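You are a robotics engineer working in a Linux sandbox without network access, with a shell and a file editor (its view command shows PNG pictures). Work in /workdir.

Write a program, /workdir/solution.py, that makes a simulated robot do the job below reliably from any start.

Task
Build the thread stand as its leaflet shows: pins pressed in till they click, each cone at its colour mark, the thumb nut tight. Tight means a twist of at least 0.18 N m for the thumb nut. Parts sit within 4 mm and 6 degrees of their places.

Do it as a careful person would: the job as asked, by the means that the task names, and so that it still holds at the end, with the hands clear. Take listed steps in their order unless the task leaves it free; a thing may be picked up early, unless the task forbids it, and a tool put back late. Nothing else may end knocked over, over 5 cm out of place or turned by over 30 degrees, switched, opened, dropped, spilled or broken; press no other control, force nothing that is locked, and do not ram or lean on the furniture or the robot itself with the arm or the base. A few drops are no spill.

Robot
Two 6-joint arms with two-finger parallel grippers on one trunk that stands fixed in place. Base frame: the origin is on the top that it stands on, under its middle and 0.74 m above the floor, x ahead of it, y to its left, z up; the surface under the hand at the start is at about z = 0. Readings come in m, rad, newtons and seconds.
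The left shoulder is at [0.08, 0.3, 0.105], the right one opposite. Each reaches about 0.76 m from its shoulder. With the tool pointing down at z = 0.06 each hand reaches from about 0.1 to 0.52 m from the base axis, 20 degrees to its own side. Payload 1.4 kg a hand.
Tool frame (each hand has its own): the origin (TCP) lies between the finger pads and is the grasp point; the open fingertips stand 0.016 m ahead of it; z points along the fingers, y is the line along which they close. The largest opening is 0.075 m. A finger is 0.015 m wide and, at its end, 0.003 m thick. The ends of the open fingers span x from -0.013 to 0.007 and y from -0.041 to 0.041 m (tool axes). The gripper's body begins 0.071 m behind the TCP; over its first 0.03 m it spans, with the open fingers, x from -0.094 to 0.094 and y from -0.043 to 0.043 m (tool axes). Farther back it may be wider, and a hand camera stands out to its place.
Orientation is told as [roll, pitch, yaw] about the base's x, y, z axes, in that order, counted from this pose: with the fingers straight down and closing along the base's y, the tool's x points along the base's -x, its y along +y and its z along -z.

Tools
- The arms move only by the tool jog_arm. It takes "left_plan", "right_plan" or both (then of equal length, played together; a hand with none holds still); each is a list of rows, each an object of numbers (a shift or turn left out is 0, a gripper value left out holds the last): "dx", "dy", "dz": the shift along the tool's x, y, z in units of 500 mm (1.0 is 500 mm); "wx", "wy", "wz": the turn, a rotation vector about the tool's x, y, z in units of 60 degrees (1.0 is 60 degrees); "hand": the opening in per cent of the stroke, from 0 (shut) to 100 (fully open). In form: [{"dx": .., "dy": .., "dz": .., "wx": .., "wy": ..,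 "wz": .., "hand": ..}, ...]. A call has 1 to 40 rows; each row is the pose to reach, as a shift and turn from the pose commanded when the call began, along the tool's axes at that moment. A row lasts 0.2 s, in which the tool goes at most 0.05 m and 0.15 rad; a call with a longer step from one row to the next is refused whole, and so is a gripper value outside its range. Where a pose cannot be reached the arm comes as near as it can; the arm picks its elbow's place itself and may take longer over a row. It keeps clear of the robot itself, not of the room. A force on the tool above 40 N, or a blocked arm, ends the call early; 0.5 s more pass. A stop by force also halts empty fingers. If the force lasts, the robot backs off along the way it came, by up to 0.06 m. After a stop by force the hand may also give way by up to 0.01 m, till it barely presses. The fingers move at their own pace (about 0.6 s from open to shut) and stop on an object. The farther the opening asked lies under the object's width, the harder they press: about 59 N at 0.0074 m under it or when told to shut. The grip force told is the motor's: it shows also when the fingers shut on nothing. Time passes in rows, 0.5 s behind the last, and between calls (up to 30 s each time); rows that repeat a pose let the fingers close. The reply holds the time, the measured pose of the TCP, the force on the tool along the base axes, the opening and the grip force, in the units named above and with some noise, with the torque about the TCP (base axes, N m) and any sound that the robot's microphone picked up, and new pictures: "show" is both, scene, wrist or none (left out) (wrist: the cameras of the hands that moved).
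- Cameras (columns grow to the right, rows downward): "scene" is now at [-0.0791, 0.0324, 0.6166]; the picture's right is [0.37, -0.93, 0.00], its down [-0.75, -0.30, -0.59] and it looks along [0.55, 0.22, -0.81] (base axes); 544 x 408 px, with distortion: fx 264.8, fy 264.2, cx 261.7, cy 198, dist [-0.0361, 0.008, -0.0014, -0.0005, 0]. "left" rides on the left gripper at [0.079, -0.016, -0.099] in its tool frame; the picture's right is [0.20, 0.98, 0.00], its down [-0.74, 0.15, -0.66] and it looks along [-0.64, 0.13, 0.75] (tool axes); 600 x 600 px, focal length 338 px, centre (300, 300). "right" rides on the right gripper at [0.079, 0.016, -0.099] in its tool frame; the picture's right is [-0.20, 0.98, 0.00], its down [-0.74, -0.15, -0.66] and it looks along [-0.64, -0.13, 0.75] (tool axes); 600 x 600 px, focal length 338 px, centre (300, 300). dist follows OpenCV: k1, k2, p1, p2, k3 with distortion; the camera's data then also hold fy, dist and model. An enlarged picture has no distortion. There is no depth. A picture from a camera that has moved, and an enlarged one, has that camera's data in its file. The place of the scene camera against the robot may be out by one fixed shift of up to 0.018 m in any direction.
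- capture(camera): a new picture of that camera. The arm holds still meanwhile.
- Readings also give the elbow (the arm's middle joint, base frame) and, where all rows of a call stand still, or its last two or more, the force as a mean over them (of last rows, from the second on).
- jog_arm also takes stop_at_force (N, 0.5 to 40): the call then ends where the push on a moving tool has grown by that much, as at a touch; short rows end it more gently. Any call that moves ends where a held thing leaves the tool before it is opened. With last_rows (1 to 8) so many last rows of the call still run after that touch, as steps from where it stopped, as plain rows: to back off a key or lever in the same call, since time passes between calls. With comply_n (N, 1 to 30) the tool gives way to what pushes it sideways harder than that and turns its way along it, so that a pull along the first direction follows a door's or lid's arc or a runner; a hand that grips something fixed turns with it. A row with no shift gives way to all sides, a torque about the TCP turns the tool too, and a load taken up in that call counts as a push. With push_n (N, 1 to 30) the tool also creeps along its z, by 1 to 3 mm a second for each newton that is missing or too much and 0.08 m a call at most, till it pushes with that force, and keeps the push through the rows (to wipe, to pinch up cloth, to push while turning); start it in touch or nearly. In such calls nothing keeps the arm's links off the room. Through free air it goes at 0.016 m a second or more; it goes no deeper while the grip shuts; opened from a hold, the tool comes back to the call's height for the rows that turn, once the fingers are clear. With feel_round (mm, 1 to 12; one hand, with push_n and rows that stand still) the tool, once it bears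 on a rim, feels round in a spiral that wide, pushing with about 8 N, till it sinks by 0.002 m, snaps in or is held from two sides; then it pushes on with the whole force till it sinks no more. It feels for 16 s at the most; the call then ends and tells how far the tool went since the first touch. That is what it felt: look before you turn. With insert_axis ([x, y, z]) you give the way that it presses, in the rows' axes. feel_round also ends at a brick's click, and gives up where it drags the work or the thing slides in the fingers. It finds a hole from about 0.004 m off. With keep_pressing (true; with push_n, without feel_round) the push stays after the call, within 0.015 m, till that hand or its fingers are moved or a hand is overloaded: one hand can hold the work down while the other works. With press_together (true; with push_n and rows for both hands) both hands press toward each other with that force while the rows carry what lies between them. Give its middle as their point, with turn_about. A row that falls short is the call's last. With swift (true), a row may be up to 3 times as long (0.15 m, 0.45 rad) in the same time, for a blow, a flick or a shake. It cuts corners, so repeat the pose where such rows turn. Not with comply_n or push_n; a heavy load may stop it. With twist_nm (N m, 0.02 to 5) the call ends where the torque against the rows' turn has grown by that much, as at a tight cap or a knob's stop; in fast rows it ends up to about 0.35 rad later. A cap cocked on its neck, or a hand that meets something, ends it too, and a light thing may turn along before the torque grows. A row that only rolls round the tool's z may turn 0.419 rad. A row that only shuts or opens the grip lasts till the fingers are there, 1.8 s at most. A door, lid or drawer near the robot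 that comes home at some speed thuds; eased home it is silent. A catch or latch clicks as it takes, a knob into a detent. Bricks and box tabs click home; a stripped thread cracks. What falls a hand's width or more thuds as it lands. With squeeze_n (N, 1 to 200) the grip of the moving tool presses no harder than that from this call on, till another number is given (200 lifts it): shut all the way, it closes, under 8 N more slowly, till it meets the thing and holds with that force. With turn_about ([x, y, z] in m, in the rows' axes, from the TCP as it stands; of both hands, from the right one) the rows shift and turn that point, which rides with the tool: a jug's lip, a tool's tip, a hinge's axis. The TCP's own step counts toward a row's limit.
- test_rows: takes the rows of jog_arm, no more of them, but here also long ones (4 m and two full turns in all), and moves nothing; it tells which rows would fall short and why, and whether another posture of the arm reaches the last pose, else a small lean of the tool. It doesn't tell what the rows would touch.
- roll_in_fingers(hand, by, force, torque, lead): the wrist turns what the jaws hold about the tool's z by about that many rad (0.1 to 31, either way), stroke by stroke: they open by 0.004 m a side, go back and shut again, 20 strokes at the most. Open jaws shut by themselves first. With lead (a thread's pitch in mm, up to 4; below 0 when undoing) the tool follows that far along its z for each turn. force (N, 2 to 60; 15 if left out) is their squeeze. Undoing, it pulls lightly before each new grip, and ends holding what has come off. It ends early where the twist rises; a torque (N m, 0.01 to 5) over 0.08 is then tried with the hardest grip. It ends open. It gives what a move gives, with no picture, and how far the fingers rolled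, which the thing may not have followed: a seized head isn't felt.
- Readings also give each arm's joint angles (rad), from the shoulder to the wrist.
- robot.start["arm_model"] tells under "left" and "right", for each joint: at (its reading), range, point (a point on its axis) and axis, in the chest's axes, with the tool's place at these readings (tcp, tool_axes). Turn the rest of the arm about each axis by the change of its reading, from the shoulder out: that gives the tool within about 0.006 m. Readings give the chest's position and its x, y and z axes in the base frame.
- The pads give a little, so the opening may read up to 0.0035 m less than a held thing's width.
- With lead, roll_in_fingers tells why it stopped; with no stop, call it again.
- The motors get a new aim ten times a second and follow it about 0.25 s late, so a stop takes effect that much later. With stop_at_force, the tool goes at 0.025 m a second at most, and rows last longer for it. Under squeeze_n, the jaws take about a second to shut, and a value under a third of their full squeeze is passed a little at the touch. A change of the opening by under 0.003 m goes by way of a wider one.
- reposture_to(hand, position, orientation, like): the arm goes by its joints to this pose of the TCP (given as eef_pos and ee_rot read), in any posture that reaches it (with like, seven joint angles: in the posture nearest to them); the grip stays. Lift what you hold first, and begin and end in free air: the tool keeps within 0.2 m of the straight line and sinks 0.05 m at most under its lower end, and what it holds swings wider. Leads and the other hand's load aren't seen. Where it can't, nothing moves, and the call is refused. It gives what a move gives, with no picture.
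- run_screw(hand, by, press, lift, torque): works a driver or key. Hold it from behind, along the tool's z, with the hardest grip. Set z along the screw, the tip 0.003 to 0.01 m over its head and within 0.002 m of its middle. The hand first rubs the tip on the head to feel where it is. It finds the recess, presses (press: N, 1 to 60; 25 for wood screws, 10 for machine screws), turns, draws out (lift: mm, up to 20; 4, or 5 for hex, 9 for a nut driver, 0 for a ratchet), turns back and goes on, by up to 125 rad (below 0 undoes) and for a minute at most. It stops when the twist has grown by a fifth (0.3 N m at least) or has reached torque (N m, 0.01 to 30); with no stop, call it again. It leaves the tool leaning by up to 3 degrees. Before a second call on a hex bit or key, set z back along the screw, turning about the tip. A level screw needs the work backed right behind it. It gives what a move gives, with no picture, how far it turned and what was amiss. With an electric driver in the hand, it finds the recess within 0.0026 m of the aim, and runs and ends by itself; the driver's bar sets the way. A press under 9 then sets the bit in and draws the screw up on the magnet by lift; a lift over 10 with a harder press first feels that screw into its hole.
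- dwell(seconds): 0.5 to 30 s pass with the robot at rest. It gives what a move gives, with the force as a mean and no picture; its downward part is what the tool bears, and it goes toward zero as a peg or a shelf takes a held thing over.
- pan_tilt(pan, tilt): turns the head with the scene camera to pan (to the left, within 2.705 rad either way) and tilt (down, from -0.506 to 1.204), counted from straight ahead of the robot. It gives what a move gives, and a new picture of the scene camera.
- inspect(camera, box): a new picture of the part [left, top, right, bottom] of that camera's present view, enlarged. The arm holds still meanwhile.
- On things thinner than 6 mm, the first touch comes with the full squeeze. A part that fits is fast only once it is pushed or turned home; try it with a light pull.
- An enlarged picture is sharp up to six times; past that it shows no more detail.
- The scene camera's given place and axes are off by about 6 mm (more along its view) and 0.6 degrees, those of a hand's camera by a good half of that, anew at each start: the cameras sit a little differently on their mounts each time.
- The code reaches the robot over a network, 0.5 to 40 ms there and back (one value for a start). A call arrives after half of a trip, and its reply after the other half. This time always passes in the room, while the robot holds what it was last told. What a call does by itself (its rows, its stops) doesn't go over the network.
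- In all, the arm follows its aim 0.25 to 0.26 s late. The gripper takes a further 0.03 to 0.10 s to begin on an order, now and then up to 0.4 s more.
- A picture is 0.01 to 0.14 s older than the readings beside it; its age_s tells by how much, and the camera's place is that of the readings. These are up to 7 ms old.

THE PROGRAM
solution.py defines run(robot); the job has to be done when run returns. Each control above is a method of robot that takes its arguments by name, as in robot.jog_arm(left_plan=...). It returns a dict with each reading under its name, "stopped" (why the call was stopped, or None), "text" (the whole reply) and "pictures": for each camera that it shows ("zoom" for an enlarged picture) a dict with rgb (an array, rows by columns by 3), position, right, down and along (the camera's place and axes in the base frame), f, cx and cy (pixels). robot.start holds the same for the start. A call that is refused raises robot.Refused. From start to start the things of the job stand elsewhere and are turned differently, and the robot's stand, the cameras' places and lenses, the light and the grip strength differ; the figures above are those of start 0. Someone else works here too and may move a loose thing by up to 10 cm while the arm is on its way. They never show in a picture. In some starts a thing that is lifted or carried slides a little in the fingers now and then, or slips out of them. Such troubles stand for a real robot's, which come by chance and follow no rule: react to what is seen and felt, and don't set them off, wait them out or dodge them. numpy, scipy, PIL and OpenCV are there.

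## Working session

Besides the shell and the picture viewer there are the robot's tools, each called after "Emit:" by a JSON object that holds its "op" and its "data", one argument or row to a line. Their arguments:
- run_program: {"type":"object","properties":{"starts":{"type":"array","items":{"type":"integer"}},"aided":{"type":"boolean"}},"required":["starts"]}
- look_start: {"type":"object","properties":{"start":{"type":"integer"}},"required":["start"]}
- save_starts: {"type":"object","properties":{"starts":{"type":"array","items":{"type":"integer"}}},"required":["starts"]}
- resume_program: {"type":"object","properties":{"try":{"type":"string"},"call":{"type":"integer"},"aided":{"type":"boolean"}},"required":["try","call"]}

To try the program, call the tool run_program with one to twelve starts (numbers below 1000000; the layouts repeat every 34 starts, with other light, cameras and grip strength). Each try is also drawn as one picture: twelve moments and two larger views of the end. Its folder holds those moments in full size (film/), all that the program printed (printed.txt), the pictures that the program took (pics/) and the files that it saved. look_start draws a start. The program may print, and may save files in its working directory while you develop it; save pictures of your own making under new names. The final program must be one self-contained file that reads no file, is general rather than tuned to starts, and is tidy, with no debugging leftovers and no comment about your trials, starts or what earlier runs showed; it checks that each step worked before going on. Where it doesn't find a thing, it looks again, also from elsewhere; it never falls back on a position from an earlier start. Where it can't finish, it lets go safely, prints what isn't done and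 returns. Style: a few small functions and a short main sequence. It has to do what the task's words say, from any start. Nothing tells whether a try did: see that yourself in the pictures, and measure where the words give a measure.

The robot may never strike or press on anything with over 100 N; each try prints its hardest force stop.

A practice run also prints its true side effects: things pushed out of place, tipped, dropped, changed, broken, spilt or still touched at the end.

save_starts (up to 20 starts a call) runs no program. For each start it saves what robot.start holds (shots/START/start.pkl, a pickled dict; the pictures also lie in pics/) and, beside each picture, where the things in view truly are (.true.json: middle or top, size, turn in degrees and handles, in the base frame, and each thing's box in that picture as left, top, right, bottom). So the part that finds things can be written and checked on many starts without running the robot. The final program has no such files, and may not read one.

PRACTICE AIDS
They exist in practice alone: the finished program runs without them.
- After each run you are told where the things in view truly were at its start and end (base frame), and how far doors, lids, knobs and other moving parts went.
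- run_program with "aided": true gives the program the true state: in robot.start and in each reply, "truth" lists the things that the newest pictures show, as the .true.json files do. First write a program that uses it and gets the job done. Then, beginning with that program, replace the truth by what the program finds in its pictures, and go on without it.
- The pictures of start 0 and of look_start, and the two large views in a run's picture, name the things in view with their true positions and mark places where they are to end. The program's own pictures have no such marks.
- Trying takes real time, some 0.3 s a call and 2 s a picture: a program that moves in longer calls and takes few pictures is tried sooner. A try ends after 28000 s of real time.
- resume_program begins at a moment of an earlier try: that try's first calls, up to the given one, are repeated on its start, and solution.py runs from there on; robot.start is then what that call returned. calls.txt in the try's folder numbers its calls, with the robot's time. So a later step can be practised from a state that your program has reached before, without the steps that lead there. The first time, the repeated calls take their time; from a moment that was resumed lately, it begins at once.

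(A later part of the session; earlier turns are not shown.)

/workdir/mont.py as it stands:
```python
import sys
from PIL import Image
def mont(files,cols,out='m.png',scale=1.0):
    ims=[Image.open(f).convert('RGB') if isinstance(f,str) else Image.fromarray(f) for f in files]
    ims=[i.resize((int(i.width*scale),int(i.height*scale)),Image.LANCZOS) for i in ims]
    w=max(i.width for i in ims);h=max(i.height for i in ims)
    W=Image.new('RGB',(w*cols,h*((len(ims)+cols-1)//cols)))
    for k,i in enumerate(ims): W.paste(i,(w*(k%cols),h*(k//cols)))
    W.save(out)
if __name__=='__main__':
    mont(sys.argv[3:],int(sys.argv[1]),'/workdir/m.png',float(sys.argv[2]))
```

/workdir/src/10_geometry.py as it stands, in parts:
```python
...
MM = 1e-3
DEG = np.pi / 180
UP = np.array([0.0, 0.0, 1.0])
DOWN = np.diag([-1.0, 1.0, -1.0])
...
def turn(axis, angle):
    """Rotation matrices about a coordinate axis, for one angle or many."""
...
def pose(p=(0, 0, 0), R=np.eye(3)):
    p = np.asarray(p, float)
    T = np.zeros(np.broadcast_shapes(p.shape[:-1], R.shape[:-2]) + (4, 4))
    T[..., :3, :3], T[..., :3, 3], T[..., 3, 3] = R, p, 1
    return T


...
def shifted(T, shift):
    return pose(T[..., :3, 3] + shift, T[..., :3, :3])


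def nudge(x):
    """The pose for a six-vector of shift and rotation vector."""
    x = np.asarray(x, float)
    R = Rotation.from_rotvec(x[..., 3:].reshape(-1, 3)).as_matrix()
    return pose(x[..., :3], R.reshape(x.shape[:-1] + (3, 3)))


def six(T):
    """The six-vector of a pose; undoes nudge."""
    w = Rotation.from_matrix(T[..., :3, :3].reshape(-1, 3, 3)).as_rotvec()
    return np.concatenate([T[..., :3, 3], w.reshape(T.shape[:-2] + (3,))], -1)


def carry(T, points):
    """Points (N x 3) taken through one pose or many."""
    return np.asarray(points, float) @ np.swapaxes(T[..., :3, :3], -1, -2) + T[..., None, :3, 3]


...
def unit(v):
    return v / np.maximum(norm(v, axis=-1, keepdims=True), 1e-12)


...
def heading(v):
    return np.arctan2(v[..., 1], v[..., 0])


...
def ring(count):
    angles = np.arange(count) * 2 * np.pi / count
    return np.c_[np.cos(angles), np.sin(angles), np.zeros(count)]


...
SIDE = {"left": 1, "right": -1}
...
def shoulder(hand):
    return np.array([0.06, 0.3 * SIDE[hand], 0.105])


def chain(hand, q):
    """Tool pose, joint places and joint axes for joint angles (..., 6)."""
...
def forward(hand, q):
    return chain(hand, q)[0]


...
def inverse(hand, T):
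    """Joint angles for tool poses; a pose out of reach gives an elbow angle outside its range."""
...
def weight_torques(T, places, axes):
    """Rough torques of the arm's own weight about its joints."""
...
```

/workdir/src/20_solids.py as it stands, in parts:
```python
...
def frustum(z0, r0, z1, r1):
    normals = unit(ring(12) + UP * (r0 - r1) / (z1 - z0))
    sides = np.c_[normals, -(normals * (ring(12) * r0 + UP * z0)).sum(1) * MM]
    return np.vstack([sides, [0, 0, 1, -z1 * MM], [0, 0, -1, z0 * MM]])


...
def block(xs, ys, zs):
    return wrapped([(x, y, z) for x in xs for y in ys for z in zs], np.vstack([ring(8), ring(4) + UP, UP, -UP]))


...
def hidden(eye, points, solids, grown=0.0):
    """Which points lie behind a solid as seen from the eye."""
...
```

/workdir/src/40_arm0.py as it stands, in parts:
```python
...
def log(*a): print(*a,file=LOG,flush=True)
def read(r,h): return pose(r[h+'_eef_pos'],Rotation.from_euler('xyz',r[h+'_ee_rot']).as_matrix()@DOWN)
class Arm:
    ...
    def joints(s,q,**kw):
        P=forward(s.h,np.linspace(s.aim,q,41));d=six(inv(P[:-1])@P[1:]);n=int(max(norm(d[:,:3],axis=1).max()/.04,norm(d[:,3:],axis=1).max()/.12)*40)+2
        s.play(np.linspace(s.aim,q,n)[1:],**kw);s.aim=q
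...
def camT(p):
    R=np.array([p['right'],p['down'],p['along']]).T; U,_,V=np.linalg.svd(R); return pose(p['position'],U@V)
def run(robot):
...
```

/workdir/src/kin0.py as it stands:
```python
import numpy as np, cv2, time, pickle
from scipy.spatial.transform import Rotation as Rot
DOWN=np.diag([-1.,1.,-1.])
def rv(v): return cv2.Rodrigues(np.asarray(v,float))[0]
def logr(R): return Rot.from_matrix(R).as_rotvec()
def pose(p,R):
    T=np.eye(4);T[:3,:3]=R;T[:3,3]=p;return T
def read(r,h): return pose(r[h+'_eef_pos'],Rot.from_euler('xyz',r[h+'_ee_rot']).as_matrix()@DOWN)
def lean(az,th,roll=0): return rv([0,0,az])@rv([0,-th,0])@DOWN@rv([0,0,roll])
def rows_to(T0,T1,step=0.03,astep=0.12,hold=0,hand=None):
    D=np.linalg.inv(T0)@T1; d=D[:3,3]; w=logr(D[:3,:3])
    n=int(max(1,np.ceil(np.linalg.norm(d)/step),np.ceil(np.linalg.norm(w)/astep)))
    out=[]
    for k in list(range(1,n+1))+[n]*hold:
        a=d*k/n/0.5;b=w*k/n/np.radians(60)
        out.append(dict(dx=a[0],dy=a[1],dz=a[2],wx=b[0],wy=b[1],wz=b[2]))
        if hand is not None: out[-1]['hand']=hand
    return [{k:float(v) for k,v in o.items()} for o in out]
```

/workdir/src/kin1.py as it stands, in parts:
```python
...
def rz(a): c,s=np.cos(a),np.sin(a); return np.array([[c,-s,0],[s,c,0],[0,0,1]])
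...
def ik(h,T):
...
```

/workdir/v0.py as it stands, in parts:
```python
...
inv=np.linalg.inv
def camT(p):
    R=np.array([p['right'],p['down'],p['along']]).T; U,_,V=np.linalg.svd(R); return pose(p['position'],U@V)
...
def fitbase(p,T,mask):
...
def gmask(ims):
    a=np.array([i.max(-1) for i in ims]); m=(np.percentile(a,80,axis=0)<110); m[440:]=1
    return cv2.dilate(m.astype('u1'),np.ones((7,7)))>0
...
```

```bash
cd /workdir; tail runs/008*/log.txt; cat > b1.py <<'E'
from v0 import *
import glob
for d in sorted(glob.glob('runs/008*')):
    o=pickle.load(open(d+'/out.pkl','rb'));out=[]
    b=[t for t in o['truth'] if 'base' in t['name']][0];B=pose([*b['centre'][:2],0],rz(np.radians(b['yaw'])))@pose([0,.008,0],np.eye(3))
    for h in('left','right'):
        rs=[r for hh,q,e,r in o['cal'] if hh==h]
        if not rs: continue
        mask=gmask([r['pictures'][h]['rgb'] for r in rs])
        print(d,h,len(rs),'band',np.median([abs(e) for hh,q,e,r in o['cal'] if hh==h],0)*1e3,'after',np.mean([q-ik(h,read(r,h)) for hh,q,e,r in o['cal'] if hh==h],0)*1e3,np.std([q-ik(h,read(r,h)) for hh,q,e,r in o['cal'] if hh==h],0)*1e3)
        for r in rs:
            p=r['pictures'][h];C=camT(p);T,n,e,obs=fitbase(p,inv(C)@B,mask);Ct=B@inv(T);E=read(r,h);M=inv(E)@C
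            out.append((h,ik(h,E),Ct,M,n,e,obs,B))
    pickle.dump(out,open(d+'/fit.pkl','wb'))
E
python3 b1.py 2>&1 | tail -12
```

```text
==> runs/008_start12/log.txt <==

==> runs/008_start15/log.txt <==

==> runs/008_start26/log.txt <==

==> runs/008_start7/log.txt <==
runs/008_start12 left 26 band [ 7.7  15.86 20.88 29.24 21.46 34.44] after [-0.29 -1.62 -4.54 -0.79  1.2   1.23] [2.28 3.19 3.2  2.16 2.39 1.92]
runs/008_start12 right 26 band [ 6.03 22.04 21.83 26.48 30.3  29.7 ] after [-0.65 -4.98 -5.49  0.03  3.53  1.41] [1.91 3.41 3.75 2.61 2.01 2.67]
runs/008_start15 left 26 band [ 6.16 18.28 21.45 30.8  29.9  32.83] after [-0.37 -2.6  -4.02 -1.79  0.59  0.22] [1.69 3.27 3.14 1.94 1.91 2.17]
runs/008_start15 right 26 band [ 5.47 24.61 21.9  28.94 29.45 31.59] after [-0.61 -1.86 -7.36  1.13  0.77  1.12] [1.12 2.96 4.37 3.66 1.92 2.2 ]
runs/008_start26 left 26 band [ 6.68 16.08 21.4  24.33 25.62 34.55] after [-0.45 -1.73 -1.21 -1.48  1.27  0.5 ] [1.49 2.51 2.14 1.92 2.05 1.94]
runs/008_start26 right 26 band [ 6.8  27.51 19.75 26.71 26.35 33.53] after [-0.39 -5.11 -3.63 -1.6   1.11  0.29] [0.88 4.25 4.52 3.26 1.77 1.61]
runs/008_start7 left 26 band [ 8.45 24.75 19.78 31.45 23.14 34.57] after [ 0.2  -2.55 -6.35  2.54  0.94  1.23] [1.3  3.01 4.36 7.99 1.5  1.71]
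runs/008_start7 right 26 band [ 7.37 15.74 18.73 21.83 27.9  34.92] after [ 0.66 -3.07 -0.32 -2.43  1.24  0.19] [2.93 2.49 2.8  2.33 3.17 3.08]
```

```bash
cd /workdir; cat > b2.py <<'E'
exec(open('src/10_geometry.py').read())
import pickle,glob
from scipy.optimize import least_squares
np.set_printoptions(precision=2,suppress=True,linewidth=220)
D=[]
for d in sorted(glob.glob('runs/008*')):
    out=pickle.load(open(d+'/fit.pkl','rb'))
    for h in SIDE:
        o=[x for x in out if x[0]==h and x[5]<.3 and x[4]>110]
        W=[]
        for x in o:
            P,m,n,_=x[6];T=inv(x[2])@x[7]
            f=lambda e:(lambda Q:(Q[:,:2]/Q[:,2:]*337.7*n).sum(1))(carry(inv(nudge(e))@T,P))
            J=np.array([(f(e*1e-6)-f(e*0))/1e-6 for e in np.eye(6)]).T
            W.append(inv(np.linalg.cholesky(inv(J.T@J/.6**2)+np.diag([.0004]*3+[.0015]*3)**2)))
        D.append((d,h,np.array([x[1] for x in o]),np.array([x[2] for x in o]),o[0][3],np.array(W)))
def fit(data,on):
    d,h,q,Ct,M,W=data;G=weight_torques(*chain(h,q))
    groups=dict(off=[.04]*6,cam=[.002]*3+[.005]*3,base=[.0007,.0007,1e-4,1e-5,1e-5,.005],tilt=[.003]*3+[.01]*3,sag=[.01]*6,gain=[.01]*6,quad=[.01]*6,tool=[.005]*3+[.03]*3,s2=[.005]*6,c2=[.005]*6)
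    ks=['off','cam','base']+on;sig=np.concatenate([groups[k] for k in ks])
    def err(x):
        p={k:np.zeros(6) for k in groups};p.update(zip(ks,(x*sig).reshape(-1,6)));dq=q-q.mean(0)
        S=pose(shoulder(h));Bc=pose([.3,0,0])
        C=Bc@nudge(p['base'])@inv(Bc)@S@nudge(p['tilt'])@inv(S)@forward(h,q+p['off']+p['sag']*G+p['gain']*dq+p['quad']*dq**2+p['s2']*np.sin(4*q)+p['c2']*np.cos(4*q))@nudge(p['tool'])@M@nudge(p['cam'])
        return six(inv(Ct)@C),p
    r=least_squares(lambda x:np.r_[(W@err(x)[0][...,None]).ravel(),x],np.zeros(len(sig)),loss='soft_l1',f_scale=2)
    return r.cost+.5*np.linalg.slogdet(r.jac.T@r.jac)[1],*err(r.x)
for on in([],['sag'],['gain'],['tilt'],['tool'],['sag','gain'],['sag','tilt'],['sag','tool'],['sag','gain','quad'],['sag','s2','c2'],['sag','gain','tilt','tool']):
    R=[fit(x,on) for x in D];print(on,np.array([r[0] for r in R]).round(),np.median(abs(np.vstack([r[1] for r in R])),0)*1e3*1.48)
for x,r in zip(D,R): print(x[0][-7:],x[1],len(x[2]),*[f'{k} {(v*1e3).round()}' for k,v in r[2].items() if v.any() and k!='base'])
E
python3 b2.py
```

```text
[] [221. 141. 189. 158. 125. 141. 166. 221.] [0.91 0.86 0.53 3.32 2.51 2.44]
['sag'] [207. 122. 176. 161. 124. 136. 156. 181.] [0.75 0.88 0.45 3.15 2.58 1.86]
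['gain'] [214. 131. 170. 163. 124. 138. 159. 207.] [0.84 0.93 0.48 3.11 2.29 2.04]
['tilt'] [104.  99. 119.  83. 102. 104.  93. 148.] [0.6  0.62 0.38 2.71 2.23 1.55]
['tool'] [223. 144. 192. 163. 130. 145. 165. 227.] [0.9  0.87 0.53 3.3  2.53 2.42]
['sag', 'gain'] [209. 122. 174. 166. 127. 141. 156. 178.] [0.67 0.89 0.46 3.   2.27 1.79]
['sag', 'tilt'] [103.  96. 110.  84. 101. 103.  96. 142.] [0.53 0.54 0.31 2.05 1.78 1.38]
['sag', 'tool'] [211. 125. 178. 166. 130. 140. 155. 187.] [0.74 0.88 0.46 3.12 2.59 1.84]
['sag', 'gain', 'quad'] [204. 125. 179. 167. 130. 147. 157. 182.] [0.69 0.8  0.43 2.81 2.24 1.71]
['sag', 's2', 'c2'] [218. 132. 182. 171. 137. 153. 160. 181.] [0.62 0.82 0.4  2.72 2.47 1.83]
['sag', 'gain', 'tilt', 'tool'] [110. 104. 117.  96. 112. 111. 102. 153.] [0.5  0.55 0.3  1.91 1.69 1.31]
start12 left 22 off [ -2.  20. -26.  29.  17.  30.] cam [ 0.  0. -1. -0. -0.  0.] tilt [  4.  -3.  -2.  10. -22.  -0.] sag [ 0. -1.  3.  1.  9. -1.] gain [ 3. 12. -0. -6.  0.  0.] tool [ 3.  0. -5.  1. -7. 16.]
start12 right 25 off [ -9.   6. -10.  59.  15. -14.] cam [ 0. -0. -1.  0.  0. -0.] tilt [12.  1. -4.  1. -7. -1.] sag [0. 0. 2. 4. 4. 0.] gain [ 2.  3. -1. -1. -9. -0.] tool [ 4.  1. -1.  6.  0. -9.]
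start15 left 19 off [ -29.  -19.    7. -108.   66.  -65.] cam [-0.  0. -1. -0.  0. -1.] tilt [-21.   3.  -3.   0. -15.  -2.] sag [-0.  2.  1. -2.  3.  1.] gain [ 5. -0. -1. -5. -5.  1.] tool [  1.  -1.  -5.   1.  -1. -31.]
start15 right 22 off [ -1.   5.  -2. -11.  -4.  -2.] cam [ 0. -0.  0.  0.  0. -0.] tilt [ -2.   0.  -1.  -3. -21.  -0.] sag [ 0.  1.  2.  3.  4. -3.] gain [ 1.  0.  2.  0. -4. -0.] tool [-1.  3.  1. -1.  1. -5.]
start26 left 26 off [ 14.   1.  14. -39. -58.   7.] cam [ 0. -0. -0.  0.  0.  0.] tilt [-7.  4.  3.  3. -6.  1.] sag [-0.  1. -2.  5.  2. -4.] gain [ 2. -2.  0. -1. -6. -1.] tool [ 1.  1. -0. -3.  3.  2.]
start26 right 25 off [-3.  4.  7. 62.  6. 23.] cam [-0.  0.  0. -0. -0.  0.] tilt [14. -1. -0. -4. -8. -0.] sag [-0.  1. -0.  6. -4. -4.] gain [ 3.  1.  2.  1. -7.  0.] tool [-3. -1. -0. -5. -0. 15.]
_start7 left 19 off [  7.  17.  -7.  96.   5. -18.] cam [-1. -0. -1.  0. -0. -0.] tilt [19. -0. -0. 12. -8.  0.] sag [-0. -0.  2.  7.  6. -1.] gain [-1.  2. -2.  0. -3. -0.] tool [ 6. -5. -6.  1.  2. -3.]
_start7 right 26 off [ -9.  15.  -9.  63.  23. -29.] cam [-0. -0.  0.  0.  0. -0.] tilt [ 15.  -0.  -3.   6. -12.  -1.] sag [ 0. -1.  3. 11.  9. -5.] gain [ 1. 16.  2.  3. -6.  0.] tool [  1.  -1.   2.  -0.   3. -14.]
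```

```bash
cd /workdir; sed -i 's/tilt=\[.003\]\*3+\[.01\]\*3/tilt=[.02]*3+[.012]*3/; s/off=\[.04\]\*6/off=[.015]*3+[.06]*3/; s/sag=\[.01\]\*6/sag=[.001,.002,.003,.01,.01,.01]/' b2.py; python3 - <<'E'
s=open('/workdir/b2.py').read()
i=s.index("for on in(");j=s.index(":\n",i)
s=s[:i]+"for on in(['tilt'],['tilt','gain','sag'],['tilt','tool','sag'],['tilt','sag','s2','c2'],['tilt','sag','quad','gain'],['tilt','sag'])"+s[j:]
s+='''
for x,r in zip(D,R):
    h=x[1];p=r[2];q=np.array([0,.43,1.33,1.38,0,0]);S=pose(shoulder(h))
    print((S@nudge(p['tilt'])@inv(S)@forward(h,q+p['off']+p['sag']*weight_torques(*chain(h,q)))-forward(h,q))[:3,3]*1e3,weight_torques(*chain(h,q)))
'''
open('/workdir/b2.py','w').write(s)
E
python3 b2.py
```

```text
['tilt'] [107.  97. 108.  87. 102. 102.  87. 143.] [0.58 0.62 0.39 2.74 2.22 1.57]
['tilt', 'gain', 'sag'] [109.  96. 102.  92. 104. 101.  94. 142.] [0.48 0.55 0.31 1.9  1.61 1.31]
['tilt', 'tool', 'sag'] [107.  95. 103.  90. 105. 101.  87. 141.] [0.54 0.54 0.31 2.06 1.73 1.36]
['tilt', 'sag', 's2', 'c2'] [115. 108. 112.  99. 115. 116. 104. 147.] [0.48 0.52 0.3  1.98 1.55 1.28]
['tilt', 'sag', 'quad', 'gain'] [108. 100. 109.  95. 108. 108.  99. 146.] [0.46 0.51 0.27 1.88 1.52 1.21]
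['tilt', 'sag'] [104.  91.  99.  85.  99.  97.  88. 135.] [0.52 0.53 0.31 2.09 1.75 1.34]
start12 left 22 off [ -2.  16. -14.  22.  16.  46.] cam [ 0.  1. -7. -7. -1. -1.] tilt [  4.  -3.  -1.   9. -24.  -1.] sag [-0.  1.  2.  6. 14. -8.]
start12 right 25 off [ -3.   2.  -5.  60.  19. -21.] cam [ 1. -2. -5.  0. -3. -5.] tilt [13.  1. -5.  0. -8. -2.] sag [ 0.  1.  1.  5. 19.  1.]
start15 left 19 off [ -16.   -6.    2. -114.   66.  -95.] cam [ 1.  2. -4. -0. -0. -2.] tilt [-24.   2.  -2.  -3. -19. -10.] sag [ 0.  1.  2.  0. 24. -5.]
start15 right 22 off [ -2.   7.  -1. -12.  -3.  -6.] cam [ 3.  0.  1.  2.  2. -1.] tilt [ -3.   1.  -1.  -3. -21.  -1.] sag [-0.  0.  2.  4. 13. -4.]
start26 left 26 off [ 10.   6.   4. -40. -58.  10.] cam [ 1. -1. -1.  2.  4.  2.] tilt [-8.  4.  3.  2. -7.  6.] sag [-0.  1.  0.  4. 18.  0.]
start26 right 25 off [ 2.  6.  2. 63.  6. 37.] cam [-1.  4.  2.  1.  3.  5.] tilt [16. -3. -1. -3. -8.  1.] sag [ -0.   1.   1.   5.  13. -12.]
_start7 left 19 off [  1.   7.  -2.  99.   3. -24.] cam [ -3.  -2. -11.   3.  -2.   1.] tilt [21.  1. -1. 14. -8.  1.] sag [ 0.  0.  0.  6. 10.  0.]
_start7 right 26 off [ -3.   6.  -2.  66.  23. -44.] cam [-1. -1. -0.  4. -0. -0.] tilt [16. -1. -5.  4. -9. -2.] sag [ 0.  1.  1.  8. 14. -8.]
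[-0.35  0.65  1.72] [ 0.    8.24  4.84 -0.09  0.    0.  ]
[-0.58  1.09 -1.94] [ 0.    8.24  4.84 -0.09 -0.    0.  ]
[ 1.36 -0.18 -1.98] [ 0.    8.24  4.84 -0.09  0.    0.  ]
[-2.18 -1.03  0.13] [ 0.    8.24  4.84 -0.09 -0.    0.  ]
[ 0.97  0.32 -0.38] [ 0.    8.24  4.84 -0.09  0.    0.  ]
[0.41 1.09 0.11] [ 0.    8.24  4.84 -0.09 -0.    0.  ]
[-2.13  0.6   3.78] [ 0.    8.24  4.84 -0.09  0.    0.  ]
[ 0.55 -0.55 -2.06] [ 0.    8.24  4.84 -0.09 -0.    0.  ]
```

```bash
cd /workdir; cat > src/25_parts.py <<'E'
# ---------------------------------------------------------------- the parts' make (lengths in the tables are mm)

# How the inside of an edge differs from its outside: weights on log red, log green, log blue and saturation.
DARK, LIGHT, VIVID, ANY = (-.33, -.33, -.33, 0), (.33, .33, .33, 0), (0, 0, 0, .6), (0, 0, 0, 0)
BRASS, WOOD = (.1, -.2, -.6, 0), (.5, 0, -.6, 0)
THREAD = {"yellow": (.3, .3, -.6, .1), "green": (-.5, .5, 0, .1), "red": (.6, -.6, 0, .1), "blue": (-.5, -.1, .6, .1)}

BASE_TOP, SOCKET_TOP, RACK_TOP, BOARD_TOP = 0.018, 0.035, 0.016, 0.012
HOLES = (-0.13, -0.052, 0.052, 0.13)
MARK_Y = -0.051
RACK_PINS = [(0.035, y, 0.004) for y in (0.05, 0, -0.05, -0.1)]
RACK_MAST = (0.11, -0.085, 0.004)
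MAST_SHOULDER, MAST_SQUARE, MAST_TOP = 200, 208, 225


def edge(points, along, inward, shade):
    """Rows of edge points: place, direction along the edge, direction to its inside, and the shade."""
    points = np.asarray(points, float) * MM
    return np.hstack([points] + [np.broadcast_to(v, (len(points), np.shape(v)[-1])) for v in (along, inward, shade)])


def line_edge(a, b, inward, shade, count):
    return edge(np.linspace(a, b, 2 * count + 1)[1::2], unit(np.subtract(b, a)), inward, shade)


def circle_edge(centre, radius, shade, count, inward=-1, upward=0):
    return edge(centre + radius * ring(count), np.cross(UP, ring(count)), inward * ring(count) + upward * UP, shade)


def oblong_edge(centre, half_x, half_y, shade, count_x, count_y, corner=0):
    rows = []
    for s in (1, -1):
        rows.append(line_edge(np.add(centre, (corner - half_x, s * half_y, 0)),
                              np.add(centre, (half_x - corner, s * half_y, 0)), (0, -s, 0), shade, count_x))
        rows.append(line_edge(np.add(centre, (s * half_x, corner - half_y, 0)),
                              np.add(centre, (s * half_x, half_y - corner, 0)), (-s, 0, 0), shade, count_y))
    return np.vstack(rows)


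def turned_outline(eye, profile, shade, step, count=24):
    """Outline of a convex turned body, whose profile lists (z, radius), as seen from the eye."""
    eye = eye / MM
    full = np.array([(profile[0][0], 0)] + list(profile) + [(profile[-1][0], 0)], float)
    slopes = unit(np.diff(full, axis=0))
    facing = [dz * (ring(count) @ eye - r) - dr * (eye[2] - z) > 0 for (z, r), (dz, dr) in zip(full, slopes)]
    rows = []
    for k, (z, r) in enumerate(profile):
        dz, dr = slopes[k] + slopes[k + 1]
        rows.append(circle_edge(UP * z, r, shade, count, -dz, dr)[facing[k] != facing[k + 1]])
    for (z0, r0), (z1, r1), (dz, dr) in zip(profile, profile[1:], slopes[1:]):
        cosine = (r0 + dr / dz * (eye[2] - z0)) / max(norm(eye[:2]), 1e-6)
        if abs(cosine) < 1:
            for side in (1, -1):
                out = turn(2, heading(eye) + side * np.arccos(cosine))[:, 0]
                rows.append(line_edge(out * r0 + UP * z0, out * r1 + UP * z1, -out, shade, int((z1 - z0) / step) + 1))
    return np.vstack(rows)


def block_outline(eye, centre, half, shade, counts):
    """Outline of a block as seen from the eye."""
    rows, axes = [], np.diag(half).astype(float)
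    for k in range(3):
        for a in (axes[k - 1], -axes[k - 1]):
            for b in (axes[k - 2], -axes[k - 2]):
                middle = centre + a + b
                if ((eye / MM - middle) @ a > 0) != ((eye / MM - middle) @ b > 0):
                    rows.append(line_edge(middle - axes[k], middle + axes[k], -unit(a) - unit(b), shade, counts[k]))
    return np.vstack(rows)


def base_edges(eye, colour):
    rows = [oblong_edge((0, 0, 35), 8.2, 6.2, DARK, 4, 3)]
    for x in np.array(HOLES) / MM:
        rows += [circle_edge((x, 0, 18), 6.2, DARK, 16), oblong_edge((x, MARK_Y / MM, 18), 20, 10, VIVID, 7, 4)]
    rim = oblong_edge((0, -8, 18), 165, 60, DARK, 20, 6, corner=14)
    return rows + [rim[((eye - rim[:, :3]) * rim[:, 6:9]).sum(1) > 0.02]]


def rack_edges(eye, colour):
    return [block_outline(eye, (0, 0, 8), (145, 125, 8), WOOD, (30, 26, 0))] + [
        circle_edge((x / MM, y / MM, 16), 6.3, DARK, 10) for x, y, _ in RACK_PINS]


def board_edges(eye, colour):
    return [block_outline(eye, (0, 0, 6), (125, 120, 6), WOOD, (26, 26, 0))]


def pin_edges(eye, colour):
    return [turned_outline(eye, [(0, 5), (1, 6), (12, 6)], DARK, 1.5, 40),
            turned_outline(eye, [(12, 4), (88, 4), (96, 2)], ANY, 3, 0)]


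def dish_edges(eye, colour):
    rows = [circle_edge(UP * 13, 29, LIGHT, 56), circle_edge(UP * 13, 26.5, LIGHT, 56, 1)]
    rows = rows if eye[2] - 0.013 > 0.15 * norm(eye) else []
    if eye[2] > 0.45 * norm(eye):
        rows.append(circle_edge(UP * 3, 4.6, DARK, 12))
    return rows + [turned_outline(eye, [(0, 29), (13, 29)], ANY, 4, 40)]


def holder_edges(eye, colour):
    return [turned_outline(eye, [(0, 16.5), (8, 16.5), (40, 11)], DARK, 2, 56)]


def cone_edges(eye, colour):
    rows = [turned_outline(eye, [(6, 21), (10, 23.5), (97, 16.5), (102, 13)], THREAD[colour], 3, 0),
            circle_edge(UP * 102, 12.5, THREAD[colour], 20, 1, -1),
            circle_edge(UP * 6, 21.5, THREAD[colour], 32, 1, 1),
            turned_outline(eye, [(0, 24.5), (4, 24.5)], ANY, 4, 32),
            turned_outline(eye, [(100, 12.5), (110, 12)], ANY, 4, 20)]
    if eye[2] - 0.11 > 0.1 * norm(eye):
        rows.append(circle_edge(UP * 110, 9.5, DARK, 20))
    if eye[2] < -0.1 * norm(eye):
        rows.append(circle_edge(UP * 0, 19, DARK, 28))
    return rows


def mast_edges(eye, colour):
    return [block_outline(eye, (0, 0, MAST_SHOULDER / 2), (8, 6, MAST_SHOULDER / 2), ANY, (6, 5, 50)),
            turned_outline(eye, [(MAST_SQUARE, 3), (MAST_TOP - 1, 3), (MAST_TOP, 2)], ANY, 2, 12)]


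def bar_edges(eye, colour):
    rows = [block_outline(eye, (0, 0, 4), (136, 9, 4), DARK, (50, 0, 0))]
    for x in np.array(HOLES) / MM:
        rows.append(circle_edge((x, 0, 8 * (eye[2] > 0)), 6, LIGHT, 12 * (abs(eye[2]) > 0.2 * norm(eye))))
    return rows


def nut_edges(eye, colour):
    rows = [turned_outline(eye, [(0, 14), (15, 14)], BRASS, 2, 56)]
    return rows + [circle_edge(UP * 15, 3, DARK, 12 * (eye[2] > 0.3 * norm(eye)))]


def column(heights, radii):
    return [(0, 0, z, r) for z, r in np.broadcast(heights, radii)]


# For each kind: its edges, the solids that hold it and balls (x, y, z, radius) that fill it.
KINDS = {
    "base": (base_edges, [block((-165, 165), (-68, 52), (0, 18)), block((-15, 15), (-14, 14), (18, 35))],
             [(x, -8, 10, 60) for x in (-120, 0, 120)]),
    "rack": (rack_edges, [block((-145, 145), (-125, 125), (0, 16))]
             + [block((x - 6, x + 6), (84, 120), (16, 24)) for x in (-90, 90)], column(8, 180)),
    "board": (board_edges, [block((-125, 125), (-120, 120), (0, 12))], column(6, 160)),
    "pin": (pin_edges, [frustum(0, 6, 12, 6), frustum(12, 4, 96, 4)], column(np.linspace(6, 91, 11), 5)),
    "dish": (dish_edges, [frustum(0, 29, 13, 29)], [(x, y, 6.5, 6.5) for x, y, _ in 23 * ring(16)]),
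    "holder": (holder_edges, [frustum(0, 17.5, 40, 11)], [(x, y, 7, 7) for x, y, _ in 11 * ring(8)] + column(28, 14)),
    "cone": (cone_edges, [frustum(0, 24.5, 100, 16.5), frustum(100, 12.5, 110, 12)],
             [(x, y, 9, 9) for x, y, _ in 17 * ring(8)] + column([26, 46, 65, 82, 97], [23, 21, 20, 18, 15])),
    "mast": (mast_edges, [block((-8, 8), (-6, 6), (0, MAST_SHOULDER)), frustum(MAST_SHOULDER, 3, MAST_TOP, 3)],
             column(np.linspace(9, 217, 17), 9)),
    "bar": (bar_edges, [block((-142, 142), (-9, 9), (0, 8))],
            [(x, y, 4, 5) for x in np.linspace(-138, 138, 21) for y in (-5, 5)]),
    "nut": (nut_edges, [frustum(0, 14, 15, 14)], [(x, y, 7.5, 7.5) for x, y, _ in 7 * ring(6)]),
}


class Part:
    """A thing of the job. Its pose is kept in the frame of its parent: the room (None), a hand or another part."""

    def __init__(self, kind, colour=None):
        self.kind, self.colour = kind, colour
        self.name = f"{colour} {kind}" if colour else kind
        self.solids = np.array(KINDS[kind][1])
        self.balls = np.array(KINDS[kind][2], float) * MM
        self.middle = (self.balls[:, :3].min(0) + self.balls[:, :3].max(0)) / 2
        self.parent, self.anchor = None, np.eye(4)
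        self.fitted = False

    def edges(self, eye):
        """The edge rows that the part doesn't hide itself, for an eye given in the part's frame."""
        rows = np.vstack(KINDS[self.kind][0](eye, self.colour))
        if self.kind == "dish":
            return rows
        return rows[~hidden(eye, rows[:, :3] + 0.004 * unit(eye - rows[:, :3]), self.solids, -0.001)]


E
cat > src/30_belief.py <<'E'
# ---------------------------------------------------------------- what is known, and how well

LOCAL_ERROR = np.array([2.5, 1.5, 1.5, 2.5, 3, 2.5]) * 1e-3
HEAD_ERROR = np.array([0.3, 0.3, 0.3, 1.5, 1.5, 1.5]) * 1e-3
HOME = np.array([0, 0.43, 1.33, 1.38, 0, 0])


def spread(sigmas, frame=np.eye(4)):
    """Covariance of a pose error whose sigmas (mm and degrees) are given in another frame."""
    R = frame[:3, :3]
    lever = np.cross(frame[:3, 3], R.T).T
    A = np.block([[R, lever], [np.zeros((3, 3)), R]]) * sigmas * np.repeat([MM, DEG], 3)
    return A @ A.T


class Belief:
    """Kalman filter over six-vectors: the errors of the arms, of the cameras and of the parts' poses."""

    def __init__(self):
        self.x, self.P, self.slots = np.zeros(0), np.zeros((0, 0)), {}
        self.last_seen_from = {}
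        for hand in SIDE:
            self.reset((hand, "zero"), np.diag([.008, .008, .008, .07, .05, .05]) ** 2)
            self.reset((hand, "sag"), np.diag([1e-5, 5e-4, .001, .003, .008, .005]) ** 2, [0, 7e-4, .0012, .005, .012, 0])
            self.reset((hand, "foot"), spread([2, 2, 2.5, 0.4, 0.5, 0.3]), [0, 0, 0, 0, -0.01, 0])
            self.reset((hand, "local"), np.diag(LOCAL_ERROR) ** 2)
            self.reset((hand, "mount"), spread([2.5, 2.5, 5, 0.25, 0.25, 0.25]))
        self.reset(("scene", "shift"), spread([11, 11, 11, 0.01, 0.01, 0.01]))
        self.reset(("scene", "mount"), spread([4, 4, 8, 0.5, 0.5, 0.5]))
        self.reset(("scene", "local"), np.diag(HEAD_ERROR) ** 2)

    def __getitem__(self, key):
        return self.x[self.slots[key]]

    def reset(self, key, covariance, mean=0):
        if key not in self.slots:
            self.slots[key] = len(self.x) + np.arange(6)
            self.x, self.P = np.pad(self.x, (0, 6)), np.pad(self.P, (0, 6))
        self.fade(key, 0, covariance)
        self.x[self.slots[key]] = mean

    def fade(self, key, kept, covariance):
        """Keeps only a share of what is known about a six-vector and adds new doubt."""
        at = self.slots[key]
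        self.x[at] *= kept
        self.P[:, at] *= kept
        self.P[at] *= np.reshape(kept, (-1, 1))
        self.P[np.ix_(at, at)] += covariance

    def forget(self, key):
        at = self.slots.pop(key)
        self.x, self.P = np.delete(self.x, at), np.delete(np.delete(self.P, at, 0), at, 1)
        self.slots = {k: slot - 6 * (slot[0] > at[0]) for k, slot in self.slots.items()}

    def doubt(self, part, sigmas, frame=np.eye(4)):
        self.fade(part, 1, spread(sigmas, frame))

    def put(self, part, anchor, sigmas, parent=None, frame=np.eye(4)):
        part.parent, part.anchor = parent, anchor
        self.reset(part, spread(sigmas, frame))

    def moved_to(self, camera, state):
        """An arm or the head has moved, so a share of its small local error is new."""
        step = abs(state - self.last_seen_from.get(camera, state))
        if camera not in self.last_seen_from or step.max() > 0.0025:
            self.last_seen_from[camera] = state
            kept = 0 if camera == "scene" else np.exp(-(step + 0.005) / 0.1)
            sigmas = HEAD_ERROR if camera == "scene" else LOCAL_ERROR
            self.fade((camera, "local"), kept, np.diag(sigmas ** 2 * (1 - kept ** 2)))

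    def joint_error(self, hand, q):
        return self[hand, "zero"] + self[hand, "sag"] * weight_torques(*chain(hand, q)) + self[hand, "local"]

    def footing(self, hand):
        """Where the arm's foot truly stands, against where its readings put it."""
        error = nudge(self[hand, "foot"])
        at_home = forward(hand, [HOME, HOME + self.joint_error(hand, HOME) - self[hand, "local"]])[:, :3, 3]
        return shifted(error, at_home[0] - error[:3, :3] @ at_home[1])

    def tool(self, hand, q):
        """True tool poses for motor angles."""
        return self.footing(hand) @ forward(hand, q + self.joint_error(hand, q))

    def motors(self, hand, T):
        """Motor angles for true tool poses."""
        true = inverse(hand, inv(self.footing(hand)) @ T)
        return true - self.joint_error(hand, true - self[hand, "zero"])

    def own(self, part):
        """The part's pose in its parent's frame."""
        return part.anchor @ nudge(self[part])

    def where(self, part, joints):
        if part.parent is None:
            return self.own(part)
        if part.parent in SIDE:
            return self.tool(part.parent, joints[part.parent]) @ self.own(part)
        return self.where(part.parent, joints) @ self.own(part)

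    def camera(self, view):
        if view.name == "scene":
            return nudge(self["scene", "shift"]) @ view.told @ nudge(self["scene", "mount"] + self["scene", "local"])
        return self.tool(view.name, view.joints[view.name]) @ view.mount @ nudge(self[view.name, "mount"])

    def concerning(self, owner):
        """Indices of all that bears on the pose of a part, a hand or a camera."""
        if owner is None:
            return []
        if isinstance(owner, Part):
            return list(self.slots[owner]) + self.concerning(owner.parent)
        return [i for key, at in self.slots.items() if isinstance(key, tuple) and key[0] == owner for i in at]

    def linearise(self, predict, *owners):
        """A predicted pose and how it changes, in its own frame, with the state."""
        T, H = predict(), np.zeros((6, len(self.x)))
        at = sorted({i for owner in owners for i in self.concerning(owner)})
        nearby = []
        for i in at:
            self.x[i] += 1e-6
            nearby.append(predict())
            self.x[i] -= 1e-6
        H[:, at] = six(inv(T) @ np.array(nearby)).T / 1e-6
        return T, H

    def update(self, H, error, information):
        """Takes in a measured pose error with its information matrix."""
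        cross = self.P @ H.T
        gain = cross @ np.linalg.solve(np.eye(len(H)) + information @ H @ cross, information)
        self.x += gain @ error
        self.P -= gain @ cross.T
        self.P = (self.P + self.P.T) / 2


E
cat > src/35_vision.py <<'E'
# ---------------------------------------------------------------- measuring in pictures

def told_pose(picture):
    left, _, right = np.linalg.svd(np.transpose([picture["right"], picture["down"], picture["along"]]))
    return pose(picture["position"], left @ right)


def sample(image, pixels):
    """Values of an image between its pixels."""
    flat = (pixels.reshape(-1, 2) - 0.5).astype("f4")
    grid = np.pad(flat, ((0, 1024 - len(flat) % 1024), (0, 0))).reshape(-1, 1024, 2)
    values = cv2.remap(image, grid, None, cv2.INTER_LINEAR, borderMode=cv2.BORDER_REPLICATE)
    return values.reshape((-1,) + image.shape[2:])[:len(flat)].reshape(pixels.shape[:-1] + image.shape[2:])


class View:
    """A picture without distortion, with the state of the robot when it was taken."""

    def __init__(self, name, picture, joints, widths, mount=None):
        self.name, self.rgb, self.told, self.mount = name, picture["rgb"], told_pose(picture), mount
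        self.f, self.centre = picture["f"], np.array([picture["cx"], picture["cy"]])
        self.size = np.array(self.rgb.shape[1::-1])
        self.joints, self.widths, self.blurred = dict(joints), dict(widths), {}
        if name in SIDE:
            self.joints[name] = inverse(name, self.told @ inv(mount))

    def pixels(self, points):
        """Pixels of points given in the camera's frame."""
        return points[..., :2] / np.maximum(points[..., 2:], 1e-3) * self.f + self.centre

    def shows(self, pixels, border=3):
        return ((pixels > border) & (pixels < self.size - border)).all(-1)

    def on_level(self, camera, pixels, height):
        """Where the rays through pixels meet a level plane."""
        rays = np.insert((np.asarray(pixels) - self.centre) / self.f, 2, 1, axis=-1) @ camera[:3, :3].T
        return camera[:3, 3] + rays * (height - camera[2, 3]) / np.minimum(rays[..., 2:], -1e-3)

    def tones(self, blur=0.8):
        """Log red, green and blue and the saturation, after a blur."""
        blur = round(blur, 1)
        if blur not in self.blurred:
            logs = np.log(cv2.GaussianBlur(self.rgb.astype("f4"), (0, 0), blur) + 15)
            self.blurred[blur] = np.dstack([logs, np.ptp(logs, axis=2)])
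        return self.blurred[blur]


def traced(view, T, rows):
    """Pixels of edge points and their unit normals, which point to the edges' inside."""
    pixels, along, inward = (view.pixels(carry(T, rows[:, :3] + 1e-4 * d)) for d in (0, rows[:, 3:6], rows[:, 6:9]))
    normals = unit(along - pixels)[..., ::-1] * [1, -1]
    return pixels, normals * np.where(((inward - pixels) * normals).sum(-1, keepdims=True) < 0, -1, 1)


def contrast(view, pixels, normals, shades, reach):
    """How much (0 to 1) the places pixels[i, :] look like edge i, and how steep the picture is there."""
    tones = view.tones(0.7 * reach)
    inside, outside = (sample(tones, pixels + side * reach * normals[:, None]) for side in (1, -1))
    step = inside - outside
    signed = (step @ shades[:, :, None].astype("f4"))[..., 0]
    strength = np.where(shades.any(1)[:, None], np.maximum(signed, 0), 0.45 * norm(step[..., :3], axis=-1))
    steep = norm(np.exp(inside[..., :3]) - np.exp(outside[..., :3]), axis=-1)
    return strength / (strength + 0.06), steep


def pixel_rates(view, T, points):
    """Change of the points' pixels with the six-vector of the pose error."""
    moved = view.pixels(carry(T @ nudge(np.eye(6) * 1e-6), points))
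    return np.moveaxis(moved - view.pixels(carry(T, points)), 0, -1) / 1e-6


def rough_fit(view, rows, T, covariance):
    """Slides the edges over the picture. Gives the pose error of the best match and the pixels still in doubt."""
    rows = rows[::len(rows) // 130 + 1]
    pixels, normals = traced(view, T, rows)
    rates = pixel_rates(view, T, rows[:, :3])
    slide = rates.mean(0)
    doubt = slide @ covariance @ slide.T + np.eye(2)
    rest = np.einsum("ni,nij->nj", normals, rates - slide)
    slack = np.sqrt(np.einsum("ni,ij,nj->n", rest, covariance, rest).mean())
    step = np.clip(3.3 * np.sqrt(np.linalg.eigvalsh(doubt)[1]) / 18, 1, 7)
    grid = np.mgrid[-18:19, -18:19].reshape(2, -1).T * step
    looks = contrast(view, pixels[:, None] + grid, normals, rows[:, 9:], max(1.2, 0.8 * step))[0]
    looks = (looks * view.shows(pixels[:, None] + grid)).astype("f4").reshape(-1, 37, 37)
    cells = 2 * int(min(slack / step, 3) + 0.5) + 1
    score = sum(cv2.dilate(look, np.ones((cells, cells))) + 0.5 * look for look in looks) / len(rows)
    score = cv2.GaussianBlur(score, (0, 0), 0.6).ravel() - 0.008 * np.einsum("ni,ij,nj->n", grid, inv(doubt), grid)
    return covariance @ slide.T @ np.linalg.solve(doubt, grid[score.argmax()]), 2 + step + min(2 * slack, 20)


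def nearest_edges(view, pixels, normals, shades, reach, grain):
    """For each edge point, how far along its normal the picture's edge lies and how clear it is."""
    steps = np.linspace(-reach, reach, 2 * int(min(reach * 2, 24)) + 1)
    looks, steep = contrast(view, pixels[:, None] + steps[:, None] * normals[:, None], normals, shades, grain)
    peaks = (steep[:, 1:-1] >= steep[:, :-2]) & (steep[:, 1:-1] > steep[:, 2:])
    merit = looks[:, 1:-1] * peaks
    best, each = (merit * np.exp(-0.7 * (steps[1:-1] / reach) ** 2)).argmax(1), np.arange(len(pixels))
    before, at, after = (steep[each, best + k] for k in range(3))
    fraction = np.clip(0.5 * (after - before) / np.maximum(2 * at - before - after, 1e-6), -1, 1)
    return steps[best + 1] + fraction * (steps[1] - steps[0]), merit[each, best]


def fit_edges(view, edges_at, T, covariance):
    """Fits a thing's edges, expected at T in the camera's frame, to a picture.

    Gives the pose error, its information matrix and the share of the edges that were found; None if too few show.
    """
    rows = edges_at(T)
    if len(rows) < 10:
        return None
    error, reach = rough_fit(view, rows, T, covariance)
    per_mm = view.f * MM / np.median(carry(T, rows[:, :3])[:, 2])
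    grain, swell = np.clip(0.2 * per_mm, 1, 1.6), 0.0
    prior = np.pad(inv(covariance + 1e-14 * np.eye(6)), (0, 1))
    prior[6, 6] = 1 / (0.3 ** 2 + (0.08 * per_mm) ** 2)
    for count, reach in enumerate(np.r_[reach, np.geomspace(reach, 3 * grain, 5), 3 * grain, 3 * grain]):
        now = T @ nudge(error)
        rows = edges_at(now) if count in (0, 4) else rows
        if len(rows) < 10:
            return None
        pixels, normals = traced(view, now, rows)
        offsets, clear = nearest_edges(view, pixels, normals, rows[:, 9:], reach, grain)
        A = np.c_[np.einsum("ni,nij->nj", normals, pixel_rates(view, now, rows[:, :3])), np.ones(len(rows))]
        sigma = np.hypot(0.3, 0.06 * per_mm) * np.sqrt(1 + len(rows) / 25)
        aim, state = offsets + A[:, :6] @ error, np.r_[error, swell]
        for _ in range(3):
            weights = np.clip(2.5 * clear - 0.4, 0, 1) / (1 + ((aim - A @ state) / (0.4 * reach)) ** 2) ** 2 / sigma ** 2
            information, pull = A.T * weights @ A, A.T * weights @ aim
            state = np.linalg.solve(information + prior, pull)
        error, swell = state[:6], state[6]
    share = np.mean((clear > 0.25) & (abs(aim - A @ state) < 1.1 * grain))
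    information = information[:6, :6] - np.outer(information[6, :6], information[6, :6]) / (information + prior)[6, 6]
    return error, information, share


E
cat > b3.py <<'E'
for f in('10_geometry','20_solids','25_parts','30_belief','35_vision'): exec(open(f'src/{f}.py').read())
import pickle,glob
from mont import mont
def read(r,h): return pose(r[h+'_eef_pos'],Rotation.from_euler('xyz',r[h+'_ee_rot']).as_matrix()@DOWN)
o=pickle.load(open('runs/008_start26/out.pkl','rb'));ims=[]
for h,r,p in o['fingers'][2:]:
    M=inv(read(r,h))@told_pose(p);v=View('scene',p,{},{});im=(255*(p['rgb']/255)**.55).astype('u1');w=r[h+'_grip_width']/2e-3
    for s in(1,-1):
        P=np.array([(7,3+.286*40,-24),(7,3,16),(7,0,16),(-6,0,16),(-6-40*.93,0,-24)])+[0,w,0]
        cv2.polylines(im,[v.pixels(carry(inv(M),P*[1,s,1]*MM)).astype('i4')],False,(255,0,0))
    ims.append(im[60:460])
mont(ims,3,scale=.85)
E
python3 b3.py
```

```text
(no output)
```

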